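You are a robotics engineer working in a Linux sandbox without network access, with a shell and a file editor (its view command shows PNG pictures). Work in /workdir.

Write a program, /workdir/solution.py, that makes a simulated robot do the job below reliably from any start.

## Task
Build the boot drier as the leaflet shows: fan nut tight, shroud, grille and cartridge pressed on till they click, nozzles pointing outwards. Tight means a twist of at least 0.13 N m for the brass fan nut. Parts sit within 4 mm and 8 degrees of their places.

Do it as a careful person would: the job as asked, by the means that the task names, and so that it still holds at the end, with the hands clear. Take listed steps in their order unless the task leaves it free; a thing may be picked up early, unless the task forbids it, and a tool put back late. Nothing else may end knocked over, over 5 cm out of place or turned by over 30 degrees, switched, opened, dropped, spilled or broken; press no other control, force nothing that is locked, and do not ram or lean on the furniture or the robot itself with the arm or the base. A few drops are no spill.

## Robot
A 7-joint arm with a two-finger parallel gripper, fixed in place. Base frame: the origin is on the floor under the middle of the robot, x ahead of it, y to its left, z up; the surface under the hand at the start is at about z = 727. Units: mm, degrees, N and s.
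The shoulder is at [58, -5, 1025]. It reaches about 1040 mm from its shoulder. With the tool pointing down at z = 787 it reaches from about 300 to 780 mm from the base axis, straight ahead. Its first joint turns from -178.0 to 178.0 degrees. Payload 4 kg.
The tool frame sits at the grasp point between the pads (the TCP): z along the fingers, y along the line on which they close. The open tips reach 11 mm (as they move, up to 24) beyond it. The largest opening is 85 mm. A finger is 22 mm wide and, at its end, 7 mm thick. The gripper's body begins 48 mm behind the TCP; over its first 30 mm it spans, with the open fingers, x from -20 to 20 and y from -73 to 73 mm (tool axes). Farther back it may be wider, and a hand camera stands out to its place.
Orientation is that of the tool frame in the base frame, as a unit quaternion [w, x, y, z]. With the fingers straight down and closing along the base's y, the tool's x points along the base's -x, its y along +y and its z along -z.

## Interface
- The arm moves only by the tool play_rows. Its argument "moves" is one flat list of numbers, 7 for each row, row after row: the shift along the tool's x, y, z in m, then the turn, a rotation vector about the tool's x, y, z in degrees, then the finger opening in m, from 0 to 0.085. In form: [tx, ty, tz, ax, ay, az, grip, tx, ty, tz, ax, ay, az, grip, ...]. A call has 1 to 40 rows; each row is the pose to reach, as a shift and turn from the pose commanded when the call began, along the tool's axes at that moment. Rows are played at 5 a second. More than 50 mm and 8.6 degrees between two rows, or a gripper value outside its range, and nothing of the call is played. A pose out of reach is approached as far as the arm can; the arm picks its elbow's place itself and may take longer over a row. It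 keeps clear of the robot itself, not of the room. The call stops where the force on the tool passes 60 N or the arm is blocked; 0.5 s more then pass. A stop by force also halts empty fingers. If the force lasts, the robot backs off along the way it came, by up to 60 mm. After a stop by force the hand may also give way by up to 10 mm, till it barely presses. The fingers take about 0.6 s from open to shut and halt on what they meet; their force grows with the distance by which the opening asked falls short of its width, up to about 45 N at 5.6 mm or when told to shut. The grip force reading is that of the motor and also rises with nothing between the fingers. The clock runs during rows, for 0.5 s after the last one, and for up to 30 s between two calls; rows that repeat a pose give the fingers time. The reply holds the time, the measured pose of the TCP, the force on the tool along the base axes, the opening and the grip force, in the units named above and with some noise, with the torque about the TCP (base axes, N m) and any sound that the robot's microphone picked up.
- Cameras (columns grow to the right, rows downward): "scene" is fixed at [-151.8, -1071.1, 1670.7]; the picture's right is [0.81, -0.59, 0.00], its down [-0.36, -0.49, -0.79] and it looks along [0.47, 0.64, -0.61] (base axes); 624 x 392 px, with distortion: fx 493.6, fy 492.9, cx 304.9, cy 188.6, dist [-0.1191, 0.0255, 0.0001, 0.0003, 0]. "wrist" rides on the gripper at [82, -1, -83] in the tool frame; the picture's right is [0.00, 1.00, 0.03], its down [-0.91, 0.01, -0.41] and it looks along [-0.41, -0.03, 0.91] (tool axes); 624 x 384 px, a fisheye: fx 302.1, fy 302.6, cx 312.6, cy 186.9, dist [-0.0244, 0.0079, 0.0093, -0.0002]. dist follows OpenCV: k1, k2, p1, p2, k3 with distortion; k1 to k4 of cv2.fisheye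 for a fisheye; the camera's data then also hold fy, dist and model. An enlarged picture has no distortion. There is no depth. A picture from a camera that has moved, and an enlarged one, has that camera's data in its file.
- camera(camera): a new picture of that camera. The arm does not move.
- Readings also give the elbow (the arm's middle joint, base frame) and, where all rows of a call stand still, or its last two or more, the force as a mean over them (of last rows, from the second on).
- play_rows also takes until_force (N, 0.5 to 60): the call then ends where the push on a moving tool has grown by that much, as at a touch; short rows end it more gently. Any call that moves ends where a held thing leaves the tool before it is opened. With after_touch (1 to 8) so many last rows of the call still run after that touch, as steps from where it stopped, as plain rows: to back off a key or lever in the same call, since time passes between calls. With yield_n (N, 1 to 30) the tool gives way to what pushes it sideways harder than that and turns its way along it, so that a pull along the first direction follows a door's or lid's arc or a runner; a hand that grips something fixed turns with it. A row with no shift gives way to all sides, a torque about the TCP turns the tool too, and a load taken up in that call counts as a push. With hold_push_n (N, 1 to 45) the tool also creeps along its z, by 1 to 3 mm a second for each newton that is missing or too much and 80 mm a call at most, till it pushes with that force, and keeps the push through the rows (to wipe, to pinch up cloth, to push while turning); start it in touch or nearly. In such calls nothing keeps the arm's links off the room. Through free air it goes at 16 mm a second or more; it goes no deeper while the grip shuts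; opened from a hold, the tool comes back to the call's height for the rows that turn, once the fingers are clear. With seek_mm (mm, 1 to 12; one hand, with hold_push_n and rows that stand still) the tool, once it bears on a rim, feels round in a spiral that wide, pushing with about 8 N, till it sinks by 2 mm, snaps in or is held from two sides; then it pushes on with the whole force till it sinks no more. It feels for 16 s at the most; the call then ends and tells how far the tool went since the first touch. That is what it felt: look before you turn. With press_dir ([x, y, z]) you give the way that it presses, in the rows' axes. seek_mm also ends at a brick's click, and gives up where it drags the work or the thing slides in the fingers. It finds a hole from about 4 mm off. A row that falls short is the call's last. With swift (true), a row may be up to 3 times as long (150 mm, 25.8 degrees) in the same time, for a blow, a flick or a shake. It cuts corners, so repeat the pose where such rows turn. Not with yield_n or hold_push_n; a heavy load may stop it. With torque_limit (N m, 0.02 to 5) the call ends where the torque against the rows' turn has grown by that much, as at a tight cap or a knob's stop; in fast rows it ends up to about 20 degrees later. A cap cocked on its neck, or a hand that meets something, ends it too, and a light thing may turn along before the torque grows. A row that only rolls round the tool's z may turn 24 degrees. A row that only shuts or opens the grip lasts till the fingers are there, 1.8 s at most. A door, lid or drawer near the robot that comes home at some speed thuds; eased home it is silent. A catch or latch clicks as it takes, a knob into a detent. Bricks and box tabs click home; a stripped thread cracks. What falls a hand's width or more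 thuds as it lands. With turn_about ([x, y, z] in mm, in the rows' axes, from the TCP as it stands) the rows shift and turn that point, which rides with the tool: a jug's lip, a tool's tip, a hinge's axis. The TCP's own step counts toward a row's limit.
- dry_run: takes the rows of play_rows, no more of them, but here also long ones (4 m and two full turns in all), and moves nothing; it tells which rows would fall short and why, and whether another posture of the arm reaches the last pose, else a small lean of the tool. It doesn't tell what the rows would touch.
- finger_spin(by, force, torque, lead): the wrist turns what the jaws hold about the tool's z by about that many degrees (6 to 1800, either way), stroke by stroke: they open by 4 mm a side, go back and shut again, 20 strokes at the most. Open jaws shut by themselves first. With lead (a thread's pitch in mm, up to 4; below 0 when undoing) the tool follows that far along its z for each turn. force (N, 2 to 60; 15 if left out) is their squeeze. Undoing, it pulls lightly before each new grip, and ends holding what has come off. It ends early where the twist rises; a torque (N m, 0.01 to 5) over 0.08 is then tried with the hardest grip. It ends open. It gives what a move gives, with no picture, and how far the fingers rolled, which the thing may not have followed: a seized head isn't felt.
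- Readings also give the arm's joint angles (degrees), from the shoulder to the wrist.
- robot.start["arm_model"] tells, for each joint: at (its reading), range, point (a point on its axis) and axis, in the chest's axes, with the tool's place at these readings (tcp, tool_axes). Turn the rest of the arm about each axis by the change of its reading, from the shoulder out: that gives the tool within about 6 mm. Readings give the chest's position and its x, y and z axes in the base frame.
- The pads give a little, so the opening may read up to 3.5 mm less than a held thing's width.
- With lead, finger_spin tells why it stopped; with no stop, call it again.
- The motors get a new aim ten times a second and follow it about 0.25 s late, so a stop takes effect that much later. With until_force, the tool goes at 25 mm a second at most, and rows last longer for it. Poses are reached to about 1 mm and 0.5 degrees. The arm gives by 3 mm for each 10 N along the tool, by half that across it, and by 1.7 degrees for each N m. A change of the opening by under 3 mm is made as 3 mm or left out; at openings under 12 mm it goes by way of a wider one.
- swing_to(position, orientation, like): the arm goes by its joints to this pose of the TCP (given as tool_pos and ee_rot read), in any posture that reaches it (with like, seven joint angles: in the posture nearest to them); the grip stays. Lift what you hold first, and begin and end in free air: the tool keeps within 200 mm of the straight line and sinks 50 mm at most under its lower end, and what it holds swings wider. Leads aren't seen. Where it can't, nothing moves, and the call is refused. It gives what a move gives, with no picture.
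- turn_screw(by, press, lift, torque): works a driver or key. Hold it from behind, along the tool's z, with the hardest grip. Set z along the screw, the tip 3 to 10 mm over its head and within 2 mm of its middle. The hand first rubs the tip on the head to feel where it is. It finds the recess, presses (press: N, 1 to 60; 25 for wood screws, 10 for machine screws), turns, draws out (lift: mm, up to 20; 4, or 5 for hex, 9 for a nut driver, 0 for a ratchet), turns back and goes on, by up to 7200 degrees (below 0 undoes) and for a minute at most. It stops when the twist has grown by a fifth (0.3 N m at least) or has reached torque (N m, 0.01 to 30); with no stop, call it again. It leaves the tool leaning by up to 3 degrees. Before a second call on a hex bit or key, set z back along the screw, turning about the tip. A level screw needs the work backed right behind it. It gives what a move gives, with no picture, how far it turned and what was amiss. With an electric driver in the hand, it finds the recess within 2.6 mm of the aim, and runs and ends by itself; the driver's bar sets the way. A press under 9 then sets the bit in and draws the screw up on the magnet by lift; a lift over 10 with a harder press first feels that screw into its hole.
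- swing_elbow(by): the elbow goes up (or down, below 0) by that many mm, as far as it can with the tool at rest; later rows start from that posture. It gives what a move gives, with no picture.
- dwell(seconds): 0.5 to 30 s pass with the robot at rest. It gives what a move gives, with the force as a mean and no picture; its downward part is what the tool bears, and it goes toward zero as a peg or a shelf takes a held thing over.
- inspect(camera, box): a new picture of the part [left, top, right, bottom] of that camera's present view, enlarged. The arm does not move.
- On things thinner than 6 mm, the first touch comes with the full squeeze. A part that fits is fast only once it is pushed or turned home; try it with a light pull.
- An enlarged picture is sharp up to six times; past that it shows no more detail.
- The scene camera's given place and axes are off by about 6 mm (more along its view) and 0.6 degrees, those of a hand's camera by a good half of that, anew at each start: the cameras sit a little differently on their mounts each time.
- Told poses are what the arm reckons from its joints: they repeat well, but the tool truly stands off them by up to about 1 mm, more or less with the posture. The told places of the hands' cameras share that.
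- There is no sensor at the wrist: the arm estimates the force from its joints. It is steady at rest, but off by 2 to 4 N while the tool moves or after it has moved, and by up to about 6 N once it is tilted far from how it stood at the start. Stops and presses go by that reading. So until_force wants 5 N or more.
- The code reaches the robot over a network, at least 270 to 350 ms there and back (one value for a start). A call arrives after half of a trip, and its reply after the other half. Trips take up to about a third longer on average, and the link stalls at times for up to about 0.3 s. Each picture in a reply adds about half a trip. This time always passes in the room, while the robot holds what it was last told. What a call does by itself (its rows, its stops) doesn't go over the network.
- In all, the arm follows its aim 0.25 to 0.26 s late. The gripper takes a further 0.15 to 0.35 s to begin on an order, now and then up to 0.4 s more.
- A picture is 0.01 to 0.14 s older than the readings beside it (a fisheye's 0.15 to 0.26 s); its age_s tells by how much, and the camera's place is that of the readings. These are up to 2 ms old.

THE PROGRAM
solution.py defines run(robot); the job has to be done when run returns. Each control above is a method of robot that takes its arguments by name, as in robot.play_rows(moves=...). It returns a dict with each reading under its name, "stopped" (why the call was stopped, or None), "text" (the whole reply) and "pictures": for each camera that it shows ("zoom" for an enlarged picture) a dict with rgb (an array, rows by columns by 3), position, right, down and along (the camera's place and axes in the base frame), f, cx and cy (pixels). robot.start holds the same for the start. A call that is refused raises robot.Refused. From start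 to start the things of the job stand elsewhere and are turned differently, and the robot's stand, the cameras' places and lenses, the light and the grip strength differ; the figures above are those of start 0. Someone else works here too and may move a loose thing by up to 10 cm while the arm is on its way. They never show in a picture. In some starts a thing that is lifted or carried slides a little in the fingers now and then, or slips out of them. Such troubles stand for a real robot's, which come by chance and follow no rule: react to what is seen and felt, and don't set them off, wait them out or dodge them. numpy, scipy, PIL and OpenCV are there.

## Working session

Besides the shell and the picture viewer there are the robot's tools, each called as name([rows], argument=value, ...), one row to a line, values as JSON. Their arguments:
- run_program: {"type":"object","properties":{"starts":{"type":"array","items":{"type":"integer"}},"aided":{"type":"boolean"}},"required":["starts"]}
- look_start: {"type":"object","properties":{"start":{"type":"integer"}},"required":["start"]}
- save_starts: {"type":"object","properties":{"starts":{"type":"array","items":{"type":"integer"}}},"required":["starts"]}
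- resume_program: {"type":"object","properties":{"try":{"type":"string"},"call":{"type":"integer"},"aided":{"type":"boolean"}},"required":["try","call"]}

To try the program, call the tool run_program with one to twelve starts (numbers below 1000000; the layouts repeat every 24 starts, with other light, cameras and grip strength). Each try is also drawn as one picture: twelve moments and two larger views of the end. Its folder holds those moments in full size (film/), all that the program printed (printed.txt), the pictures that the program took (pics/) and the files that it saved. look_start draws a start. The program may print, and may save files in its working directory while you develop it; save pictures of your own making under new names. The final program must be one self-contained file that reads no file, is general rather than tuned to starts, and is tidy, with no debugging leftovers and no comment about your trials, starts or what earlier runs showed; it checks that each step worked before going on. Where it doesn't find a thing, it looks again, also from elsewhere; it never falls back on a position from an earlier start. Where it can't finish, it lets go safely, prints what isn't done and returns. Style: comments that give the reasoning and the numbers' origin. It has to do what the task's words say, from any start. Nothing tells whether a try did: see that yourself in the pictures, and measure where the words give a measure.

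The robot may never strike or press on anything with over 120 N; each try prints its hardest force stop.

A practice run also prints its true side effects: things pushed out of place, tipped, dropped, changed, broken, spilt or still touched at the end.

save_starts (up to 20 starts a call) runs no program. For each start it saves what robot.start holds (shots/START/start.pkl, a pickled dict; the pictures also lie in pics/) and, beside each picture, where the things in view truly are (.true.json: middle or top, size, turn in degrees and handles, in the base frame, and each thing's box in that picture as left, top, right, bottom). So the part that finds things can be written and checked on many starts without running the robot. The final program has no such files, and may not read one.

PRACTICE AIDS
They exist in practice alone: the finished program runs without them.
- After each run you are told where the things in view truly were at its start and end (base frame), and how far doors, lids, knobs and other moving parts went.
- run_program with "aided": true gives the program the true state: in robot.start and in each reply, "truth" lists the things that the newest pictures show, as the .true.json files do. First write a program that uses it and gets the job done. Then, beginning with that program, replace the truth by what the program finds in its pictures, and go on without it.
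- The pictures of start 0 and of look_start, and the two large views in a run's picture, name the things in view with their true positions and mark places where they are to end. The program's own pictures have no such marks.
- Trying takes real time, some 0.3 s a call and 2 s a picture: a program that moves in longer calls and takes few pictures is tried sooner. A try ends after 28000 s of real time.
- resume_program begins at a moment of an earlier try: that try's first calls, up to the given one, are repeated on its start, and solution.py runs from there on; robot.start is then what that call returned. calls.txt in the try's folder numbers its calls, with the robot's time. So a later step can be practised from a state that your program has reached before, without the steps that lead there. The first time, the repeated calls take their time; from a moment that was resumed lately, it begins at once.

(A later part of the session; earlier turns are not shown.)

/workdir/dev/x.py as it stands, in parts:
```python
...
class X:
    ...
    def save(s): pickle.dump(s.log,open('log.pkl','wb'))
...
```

View /workdir/runs/038_start229/film.png

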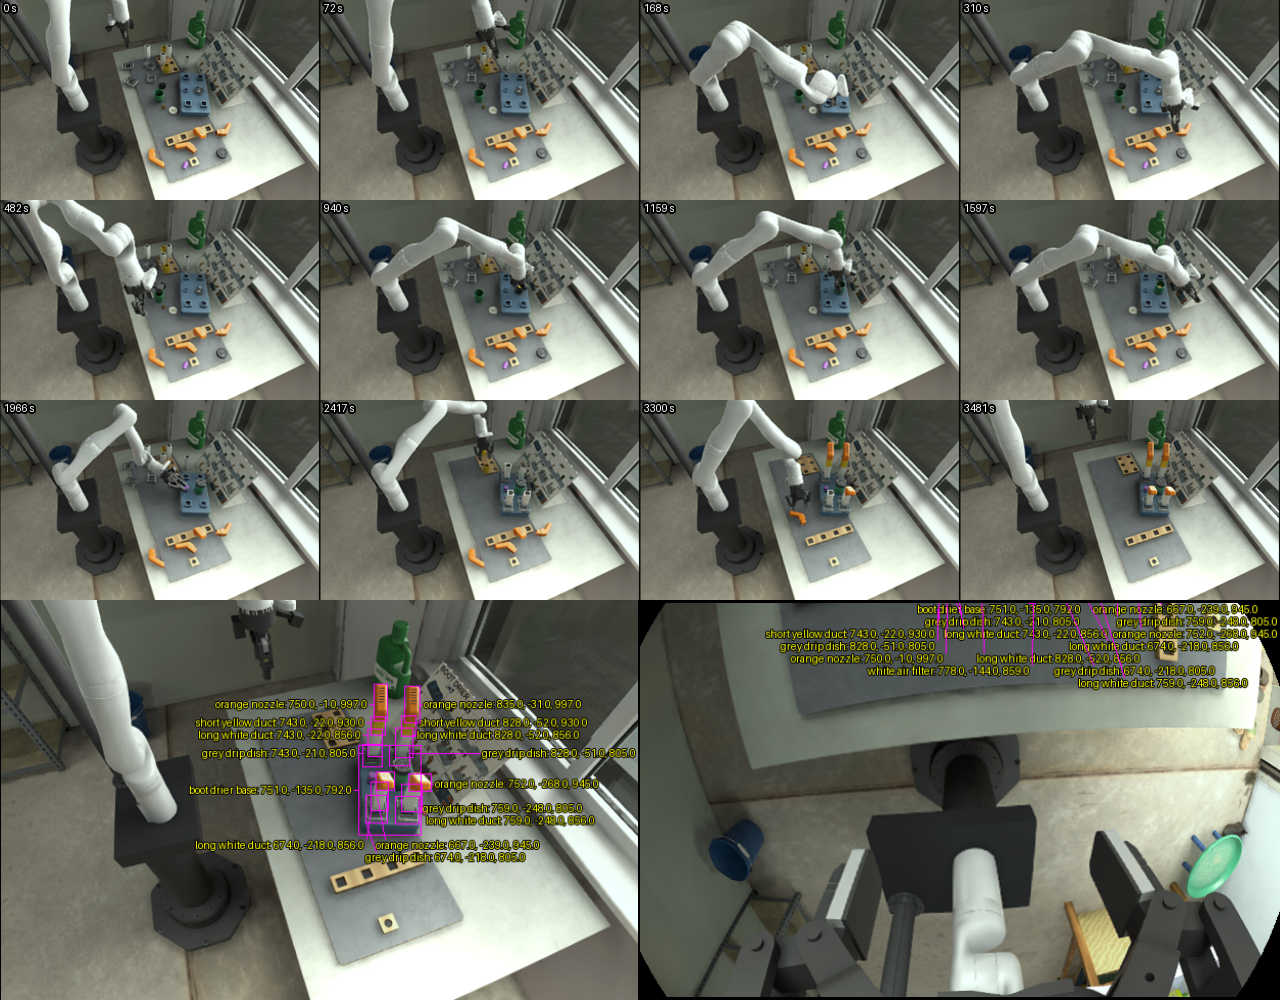

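View /tmp/last038.png

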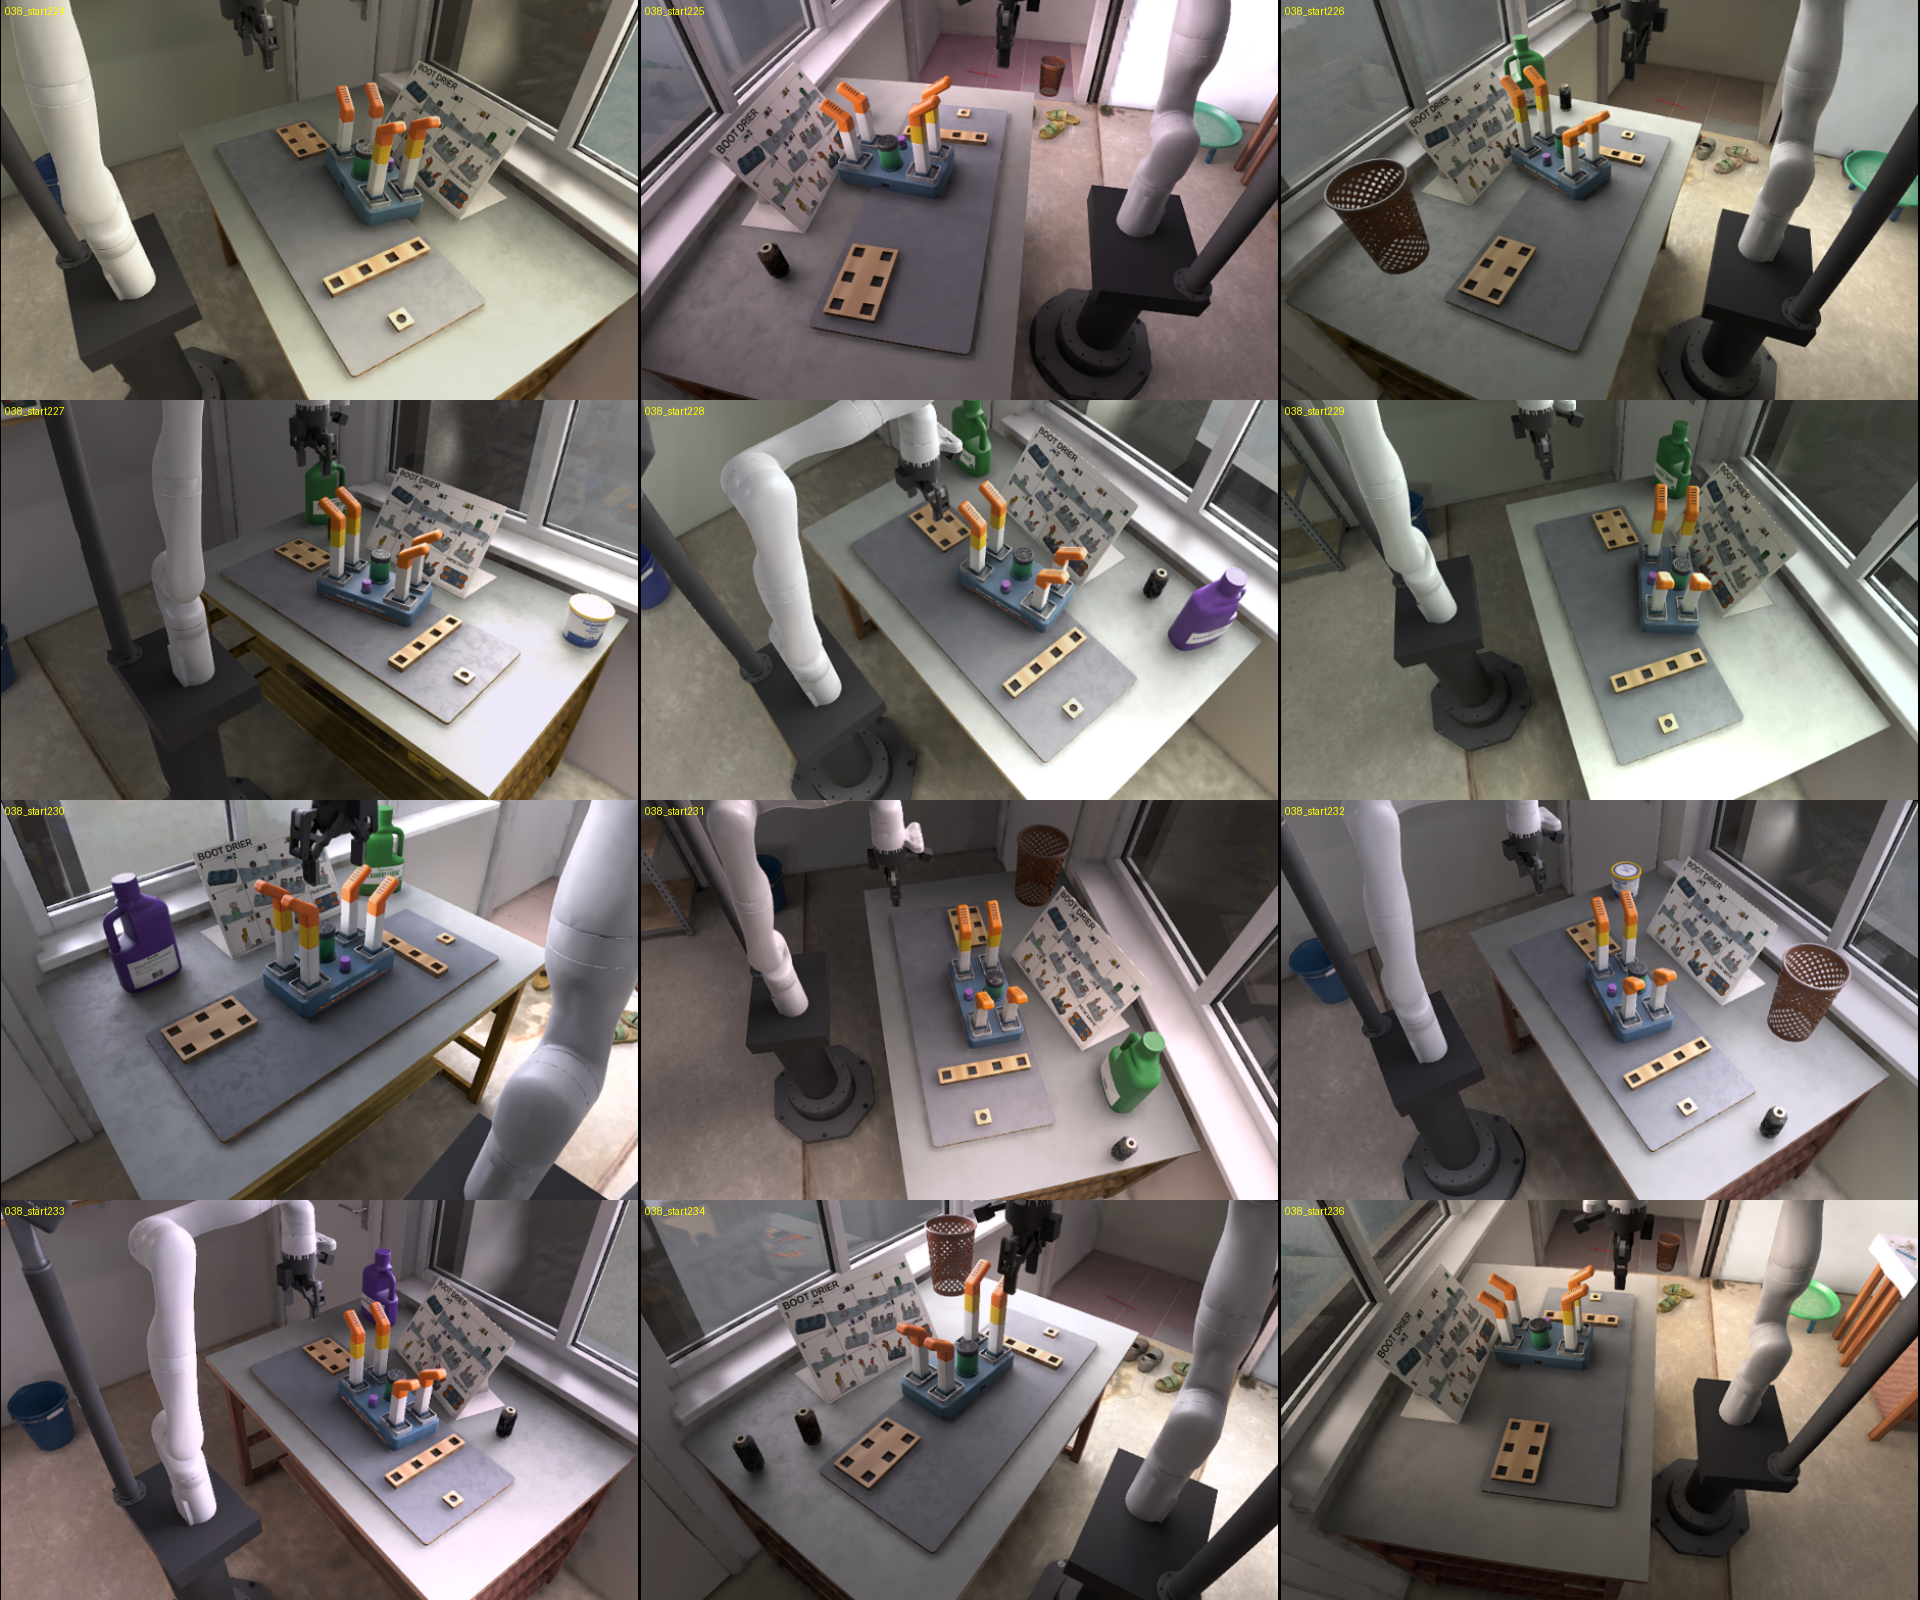

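```bash
cd /workdir && sed -n 1,60p solution.py && grep -n -i -E "leaflet|order" solution.py | head -40 && tail -130 solution.py
```

```text
"""Builds the boot drier in the leaflet's order: fan rotor, fan nut, shroud, filter, grille, cartridge,
four drip dishes, four long ducts, two short ducts, and four nozzles that point outwards.

The hand camera surveys the table, and every part is found by matching its model's outline in several
views. For each empty seat a planner picks a part, a grip and a clear way, with a rest and a new grip
where the part lies badly. Over the seat, one picture measures both the held part and the seat. After
each step the result is checked by sight, touch or sound; after trouble the place is looked at afresh.
"""
import collections
import copy
import functools
import itertools

import cv2
import numpy as np
from scipy import linalg, ndimage, sparse, spatial
from scipy.sparse import csgraph
from scipy.spatial.transform import Rotation

# ---------------------------------------------------------------------------
# Geometry. Lengths are in mm, angles in degrees, poses are 4 x 4 matrices.
# ---------------------------------------------------------------------------

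UP = np.array([0.0, 0.0, 1.0])


def length(v):
    return np.sqrt(np.einsum('...i,...i', v, v))


def unit(v):
    v = np.asarray(v, float)
    return v / np.maximum(length(v), 1e-9)[..., None]


def pose(axes=np.eye(3), place=(0, 0, 0)):
    T = np.eye(4)
    T[:3, :3], T[:3, 3] = axes, place
    return T


def shift(x=0.0, y=0.0, z=0.0):
    return pose(place=(x, y, z))


def turn(x=0.0, y=0.0, z=0.0):
    """The pose that turns by a rotation vector."""
    return pose(cv2.Rodrigues(np.radians([x, y, z]))[0])


def turn_about(point, vector):
    return shift(*point) @ turn(*vector) @ shift(*-np.asarray(point, float))


def inverse(T):
    return pose(T[:3, :3].T, -T[:3, :3].T @ T[:3, 3])


def apply(T, points):
    return np.asarray(points, float) @ T[:3, :3].T + T[:3, 3]
1:"""Builds the boot drier in the leaflet's order: fan rotor, fan nut, shroud, filter, grille, cartridge,
335:# In the order of search: once the boldly coloured parts are known, their edges mislead no more.
417:    return cv2.remap(image, at[..., 0], at[..., 1], cv2.INTER_LINEAR, borderMode=cv2.BORDER_REPLICATE)
507:        dx, dy = (cv2.Sobel(self.image, cv2.CV_32F, *order) for order in ((1, 0), (0, 1)))
679:    of a cell and the number of cells from the middle to the border.
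1068:        """Carves out the room that the leaflet and other things may fill: all that no view looks through."""
1090:        mapped = ndimage.map_coordinates(self.strangers, cells.T, order=1, mode='nearest')
1094:        """Which points lie near the mat and not within a tall stranger: the leaflet is full of pictures of parts."""
1328:STROKE = 90  # a turn of the nut that keeps the camera off the leaflet and the last joint off its ends
1480:def leaflet(base):
1481:    """The seats in the leaflet's order. Within a step the far sockets come first, so that nothing is reached over."""
1719:        for joints in sorted(path, key=lambda joints: np.sum(joints) % 1):  # out of order, a clash shows sooner
2374:        self.seats = leaflet(self.scene.base)

    def twist(self, nudge):
        """Tries the nut with the hardest grip, and gives the twist that it bore.

        The arm's estimate holds steady at rest, so what it loses on opening was the twist.
        """
        arm = self.arm
        arm.jaws(0)
        arm.play([nudge @ arm.aim])
        arm.rest(1)
        loaded = arm.torque
        arm.jaws(self.stance.opening)
        arm.rest(1)
        return (loaded - arm.torque)[2]

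    def screw_on(self, seat, nut):
        """Turns the nut, stroke by stroke, until it bears the twist. A far nut is only reached by a leaning hand."""
        def turned(angle):
            return turn_about(seat.goals[0][:3, 3], -angle * seat.upward)

        arm, width = self.arm, GRIPS[NUT][0].width
        stance = Obstacles(self.scene, nut).stroke(seat, width)
        if not stance:
            raise Trouble('the hand has no room to turn the nut')
        start = self.come_down(stance, self.scene.base, nut.middle) @ stance.tool
        arc = [turned(angle) @ start for angle in np.linspace(0, STROKE, 13)[1:]]
        arm.sounds = []
        for done in range(0, round(1.5 * THREAD * 360), STROKE):
            arm.jaws(width - 2)  # a light grip, which slips before the thread comes to harm
            stopped = arm.play(arc, torque_limit=0.3)['stopped']
            if stopped:
                arm.aim = arm.pose
            arm.jaws(stance.opening)
            nearly_down = done > (THREAD - 1) * 360
            if (stopped or nearly_down) and any(self.twist(turned(angle)) > TIGHT for angle in (1.2, 2.4)):
                break
            self.check(arm.line(start))
        else:
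            nut.tries += 1
            raise Trouble('the fan nut does not come tight')
        self.back_out()
        nut.pose = shift(*-THREAD * seat.upward) @ seat.goals[0]

    def press_home(self, seat, part):
        """Pushes on a part's top with the finger tips, harder than a grip on its sides can."""
        arm, opening, obstacles = self.arm, CLICKING[part.kind], Obstacles(self.scene, part)
        for lean in (0, 8, 16, 24):
            # A leaning tip touches with its corner, so that is brought over the middle.
            corner = shift(min(lean, 10), 0, -finger_reach(opening))
            hold = shift(z=part.kind.height + seat.depth + 3) @ turn(y=180 + lean) @ corner
            stance = obstacles.best_stance(part.kind, seat.goals, Hold(0, hold, opening), seat.upward)
            if stance:
                break
        else:
            raise Trouble(f'the hand has no room to press the {part.kind.name}')
        tool = self.come_down(stance._replace(opening=opening), self.scene.base, part.middle) @ stance.tool
        arm.sounds = []
        arm.line(shift(*-(seat.depth + 8) * seat.upward) @ tool, 12, until_force=8)
        arm.press(-seat.upward, (*PUSHES, 53))
        short = (arm.pose - tool)[:3, 3] @ seat.upward + seat.depth + 3
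        if not arm.heard_click() and abs(short) > 2:
            part.tries += 1
            raise Trouble(f'the {part.kind.name} does not click home')
        self.back_out()

    def fill_seat(self):
        """Fills the first empty seat, by as many moves as it takes to turn or free a part for it."""
        scene = self.scene
        for _ in range(12):
            if not self.load:
                self.review()
            seat = self.empty_seats()[0]
            if self.load:
                self.set_down(*[seat] * (seat.kind is self.load.kind and self.puts < 2))
                continue
            # What won't come home at the second try is taken out and put in afresh.
            part = next((part for part in scene.loose(seat.kind) if seat.holds(part.pose) and part.tries < 2), None)
            if part:
                if part.kind is NUT:
                    self.screw_on(seat, part)
                elif part.kind in CLICKING and not part.clicked:
                    self.press_home(seat, part)
                    part.pose = seat.nearest(part.pose)
                return seat.fill(part)
            plan = next_move(scene, self.empty_seats())
            if not plan:
                for part in scene.loose(seat.kind):
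                    part.score = min(part.score, LIKELY)
                self.arm.jaws(85)
                self.search([seat.kind], (np.random.uniform(380, 520),))
                plan = next_move(scene, self.empty_seats())
            if not plan:
                raise Trouble(f'no {seat.kind.name} was found that the hand can take')
            self.carry(plan)
        raise Trouble('the moves lead nowhere')

    def empty_seats(self):
        return [seat for seat in self.seats if not seat.part]

    def build(self):
        self.persist(self.survey, 3)
        self.unsure = []
        self.seats = leaflet(self.scene.base)
        for _ in range(2 * len(self.seats)):
            self.persist(self.fill_seat)
            if not self.empty_seats():
                self.arm.jaws(85)
                self.persist(self.inspect, 2)
            if not self.empty_seats():
                break

    def withdraw(self):
        for _ in range(6):
            if self.load:
                self.set_down()
        # The drier is 290 mm tall; the hand ends well above that, and nearer to the robot.
        places = itertools.product((440, 390), (0, 200, -200))
        if self.scene and not any(self.hover((430, y, self.scene.level + z)) for z, y in places):
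            raise Trouble('there is no clear way for the arm')


def run(robot):
    fitter = Fitter(robot)
    for stage in (fitter.build, lambda: fitter.persist(fitter.withdraw, 5)):
        try:
            stage()
        except Trouble as trouble:
            print(f'Giving up: {trouble}')
    left = [seat.kind.name for seat in fitter.empty_seats()] if fitter.seats else ['everything']
    print(f'Not fitted: {", ".join(left)}.' if left else 'The boot drier is built.')
```

```bash
cd /workdir && ls; ls shots | head -50; ls runs | head -40; find . /tmp -maxdepth 3 -iname "*leaf*" | head -20; ls runs/038_start230/pics | head -20; cat runs/038_start230/pics/$(ls runs/038_start230/pics | grep json | sed -n 4p)
```

```text
dev
final.sh
m.png
m0.png
m1.png
mk.sh
mont.py
old
pics
runs
shots
solution.py
src
start0
v
0
1
10
11
12
13
14
15
16
17
18
19
2
20
21
22
23
3
4
5
6
7
8
9
003_start5
004_start0
005_start0
006_start0
007_start24
007_start25
007_start26
007_start27
007_start28
007_start29
007_start30
007_start31
007_start32
007_start33
007_start34
007_start35
008_start36
008_start37
008_start38
008_start39
008_start40
008_start41
008_start42
008_start43
008_start44
008_start45
008_start46
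008_start47
009_start0
010_start24
011_start24
011_start25
011_start27
011_start29
011_start31
011_start32
011_start34
011_start46
012_start48
012_start51
000_scene.json
000_scene.png
000_wrist.json
000_wrist.png
006_zoom.json
006_zoom.png
010_zoom.json
010_zoom.png
013_zoom.json
013_zoom.png
017_zoom.json
017_zoom.png
021_zoom.json
021_zoom.png
024_zoom.json
024_zoom.png
028_zoom.json
028_zoom.png
032_zoom.json
032_zoom.png
{"position": [630.1, 20.1, 1277.4], "right": [0.0323, -0.9995, -0.0023], "down": [-0.9771, -0.0321, 0.2101], "along": [-0.2101, -0.0046, -0.9777], "f": 436.3, "cx": 311.2, "cy": 344.8, "age_s": 0.23}find: ‘/tmp/bash_tool_cfde50a5-c056-46b3-b4ea-11e2e5464fe9’: Permission denied
find: ‘/tmp/line_io_timeout_responses/own’: Permission denied
```

```bash
cd /workdir; python3 - <<'E'
from PIL import Image, ImageDraw
import glob
# leaflet boxes in the last film frames (montage coordinates minus tile origin)
boxes={224:(370,50,540,220),225:(60,55,230,235),226:(115,50,285,210),227:(360,55,520,205),228:(350,40,510,195),229:(390,55,540,210),230:(175,20,335,180),231:(360,80,520,255),232:(370,45,520,210),233:(360,75,510,215),234:(125,45,305,215),236:(85,55,245,225)}
M=Image.new('RGB',(480*4,480*3))
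for k,(s,b) in enumerate(boxes.items()):
    f=sorted(glob.glob(f'runs/038_start{s}/film/00_*.png'))[0]
    i=Image.open(f).convert('RGB').crop(b).resize((480,480),Image.LANCZOS)
    ImageDraw.Draw(i).text((5,5),str(s),fill=(255,255,0))
    M.paste(i,((k%4)*480,(k//4)*480))
M.save('/tmp/leaflets038.png')
E
```

```text
(no output)
```

View /tmp/leaflets038.png

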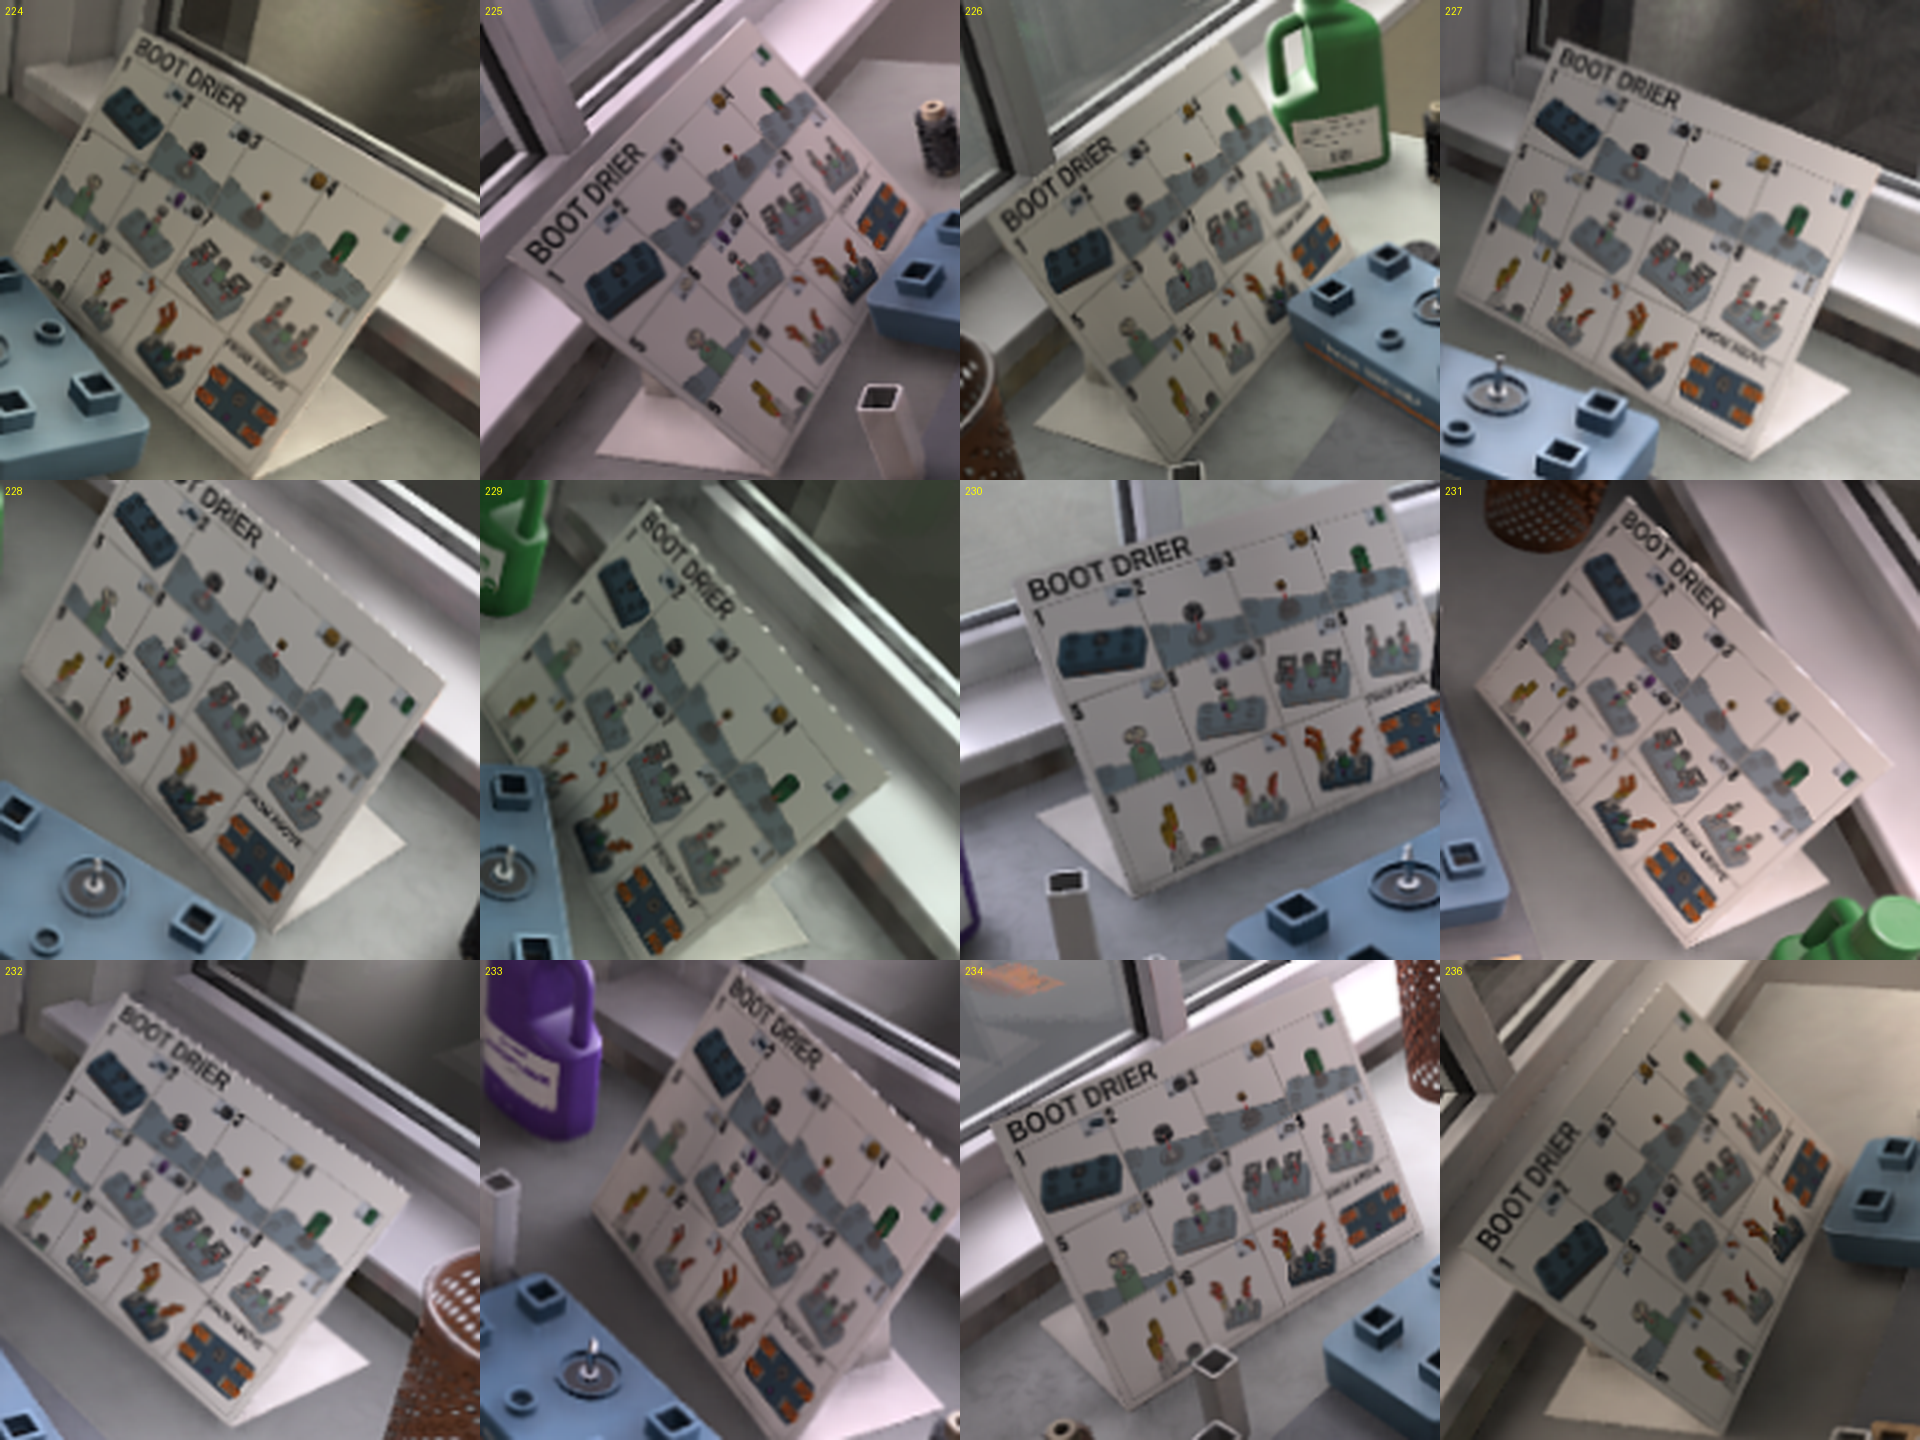

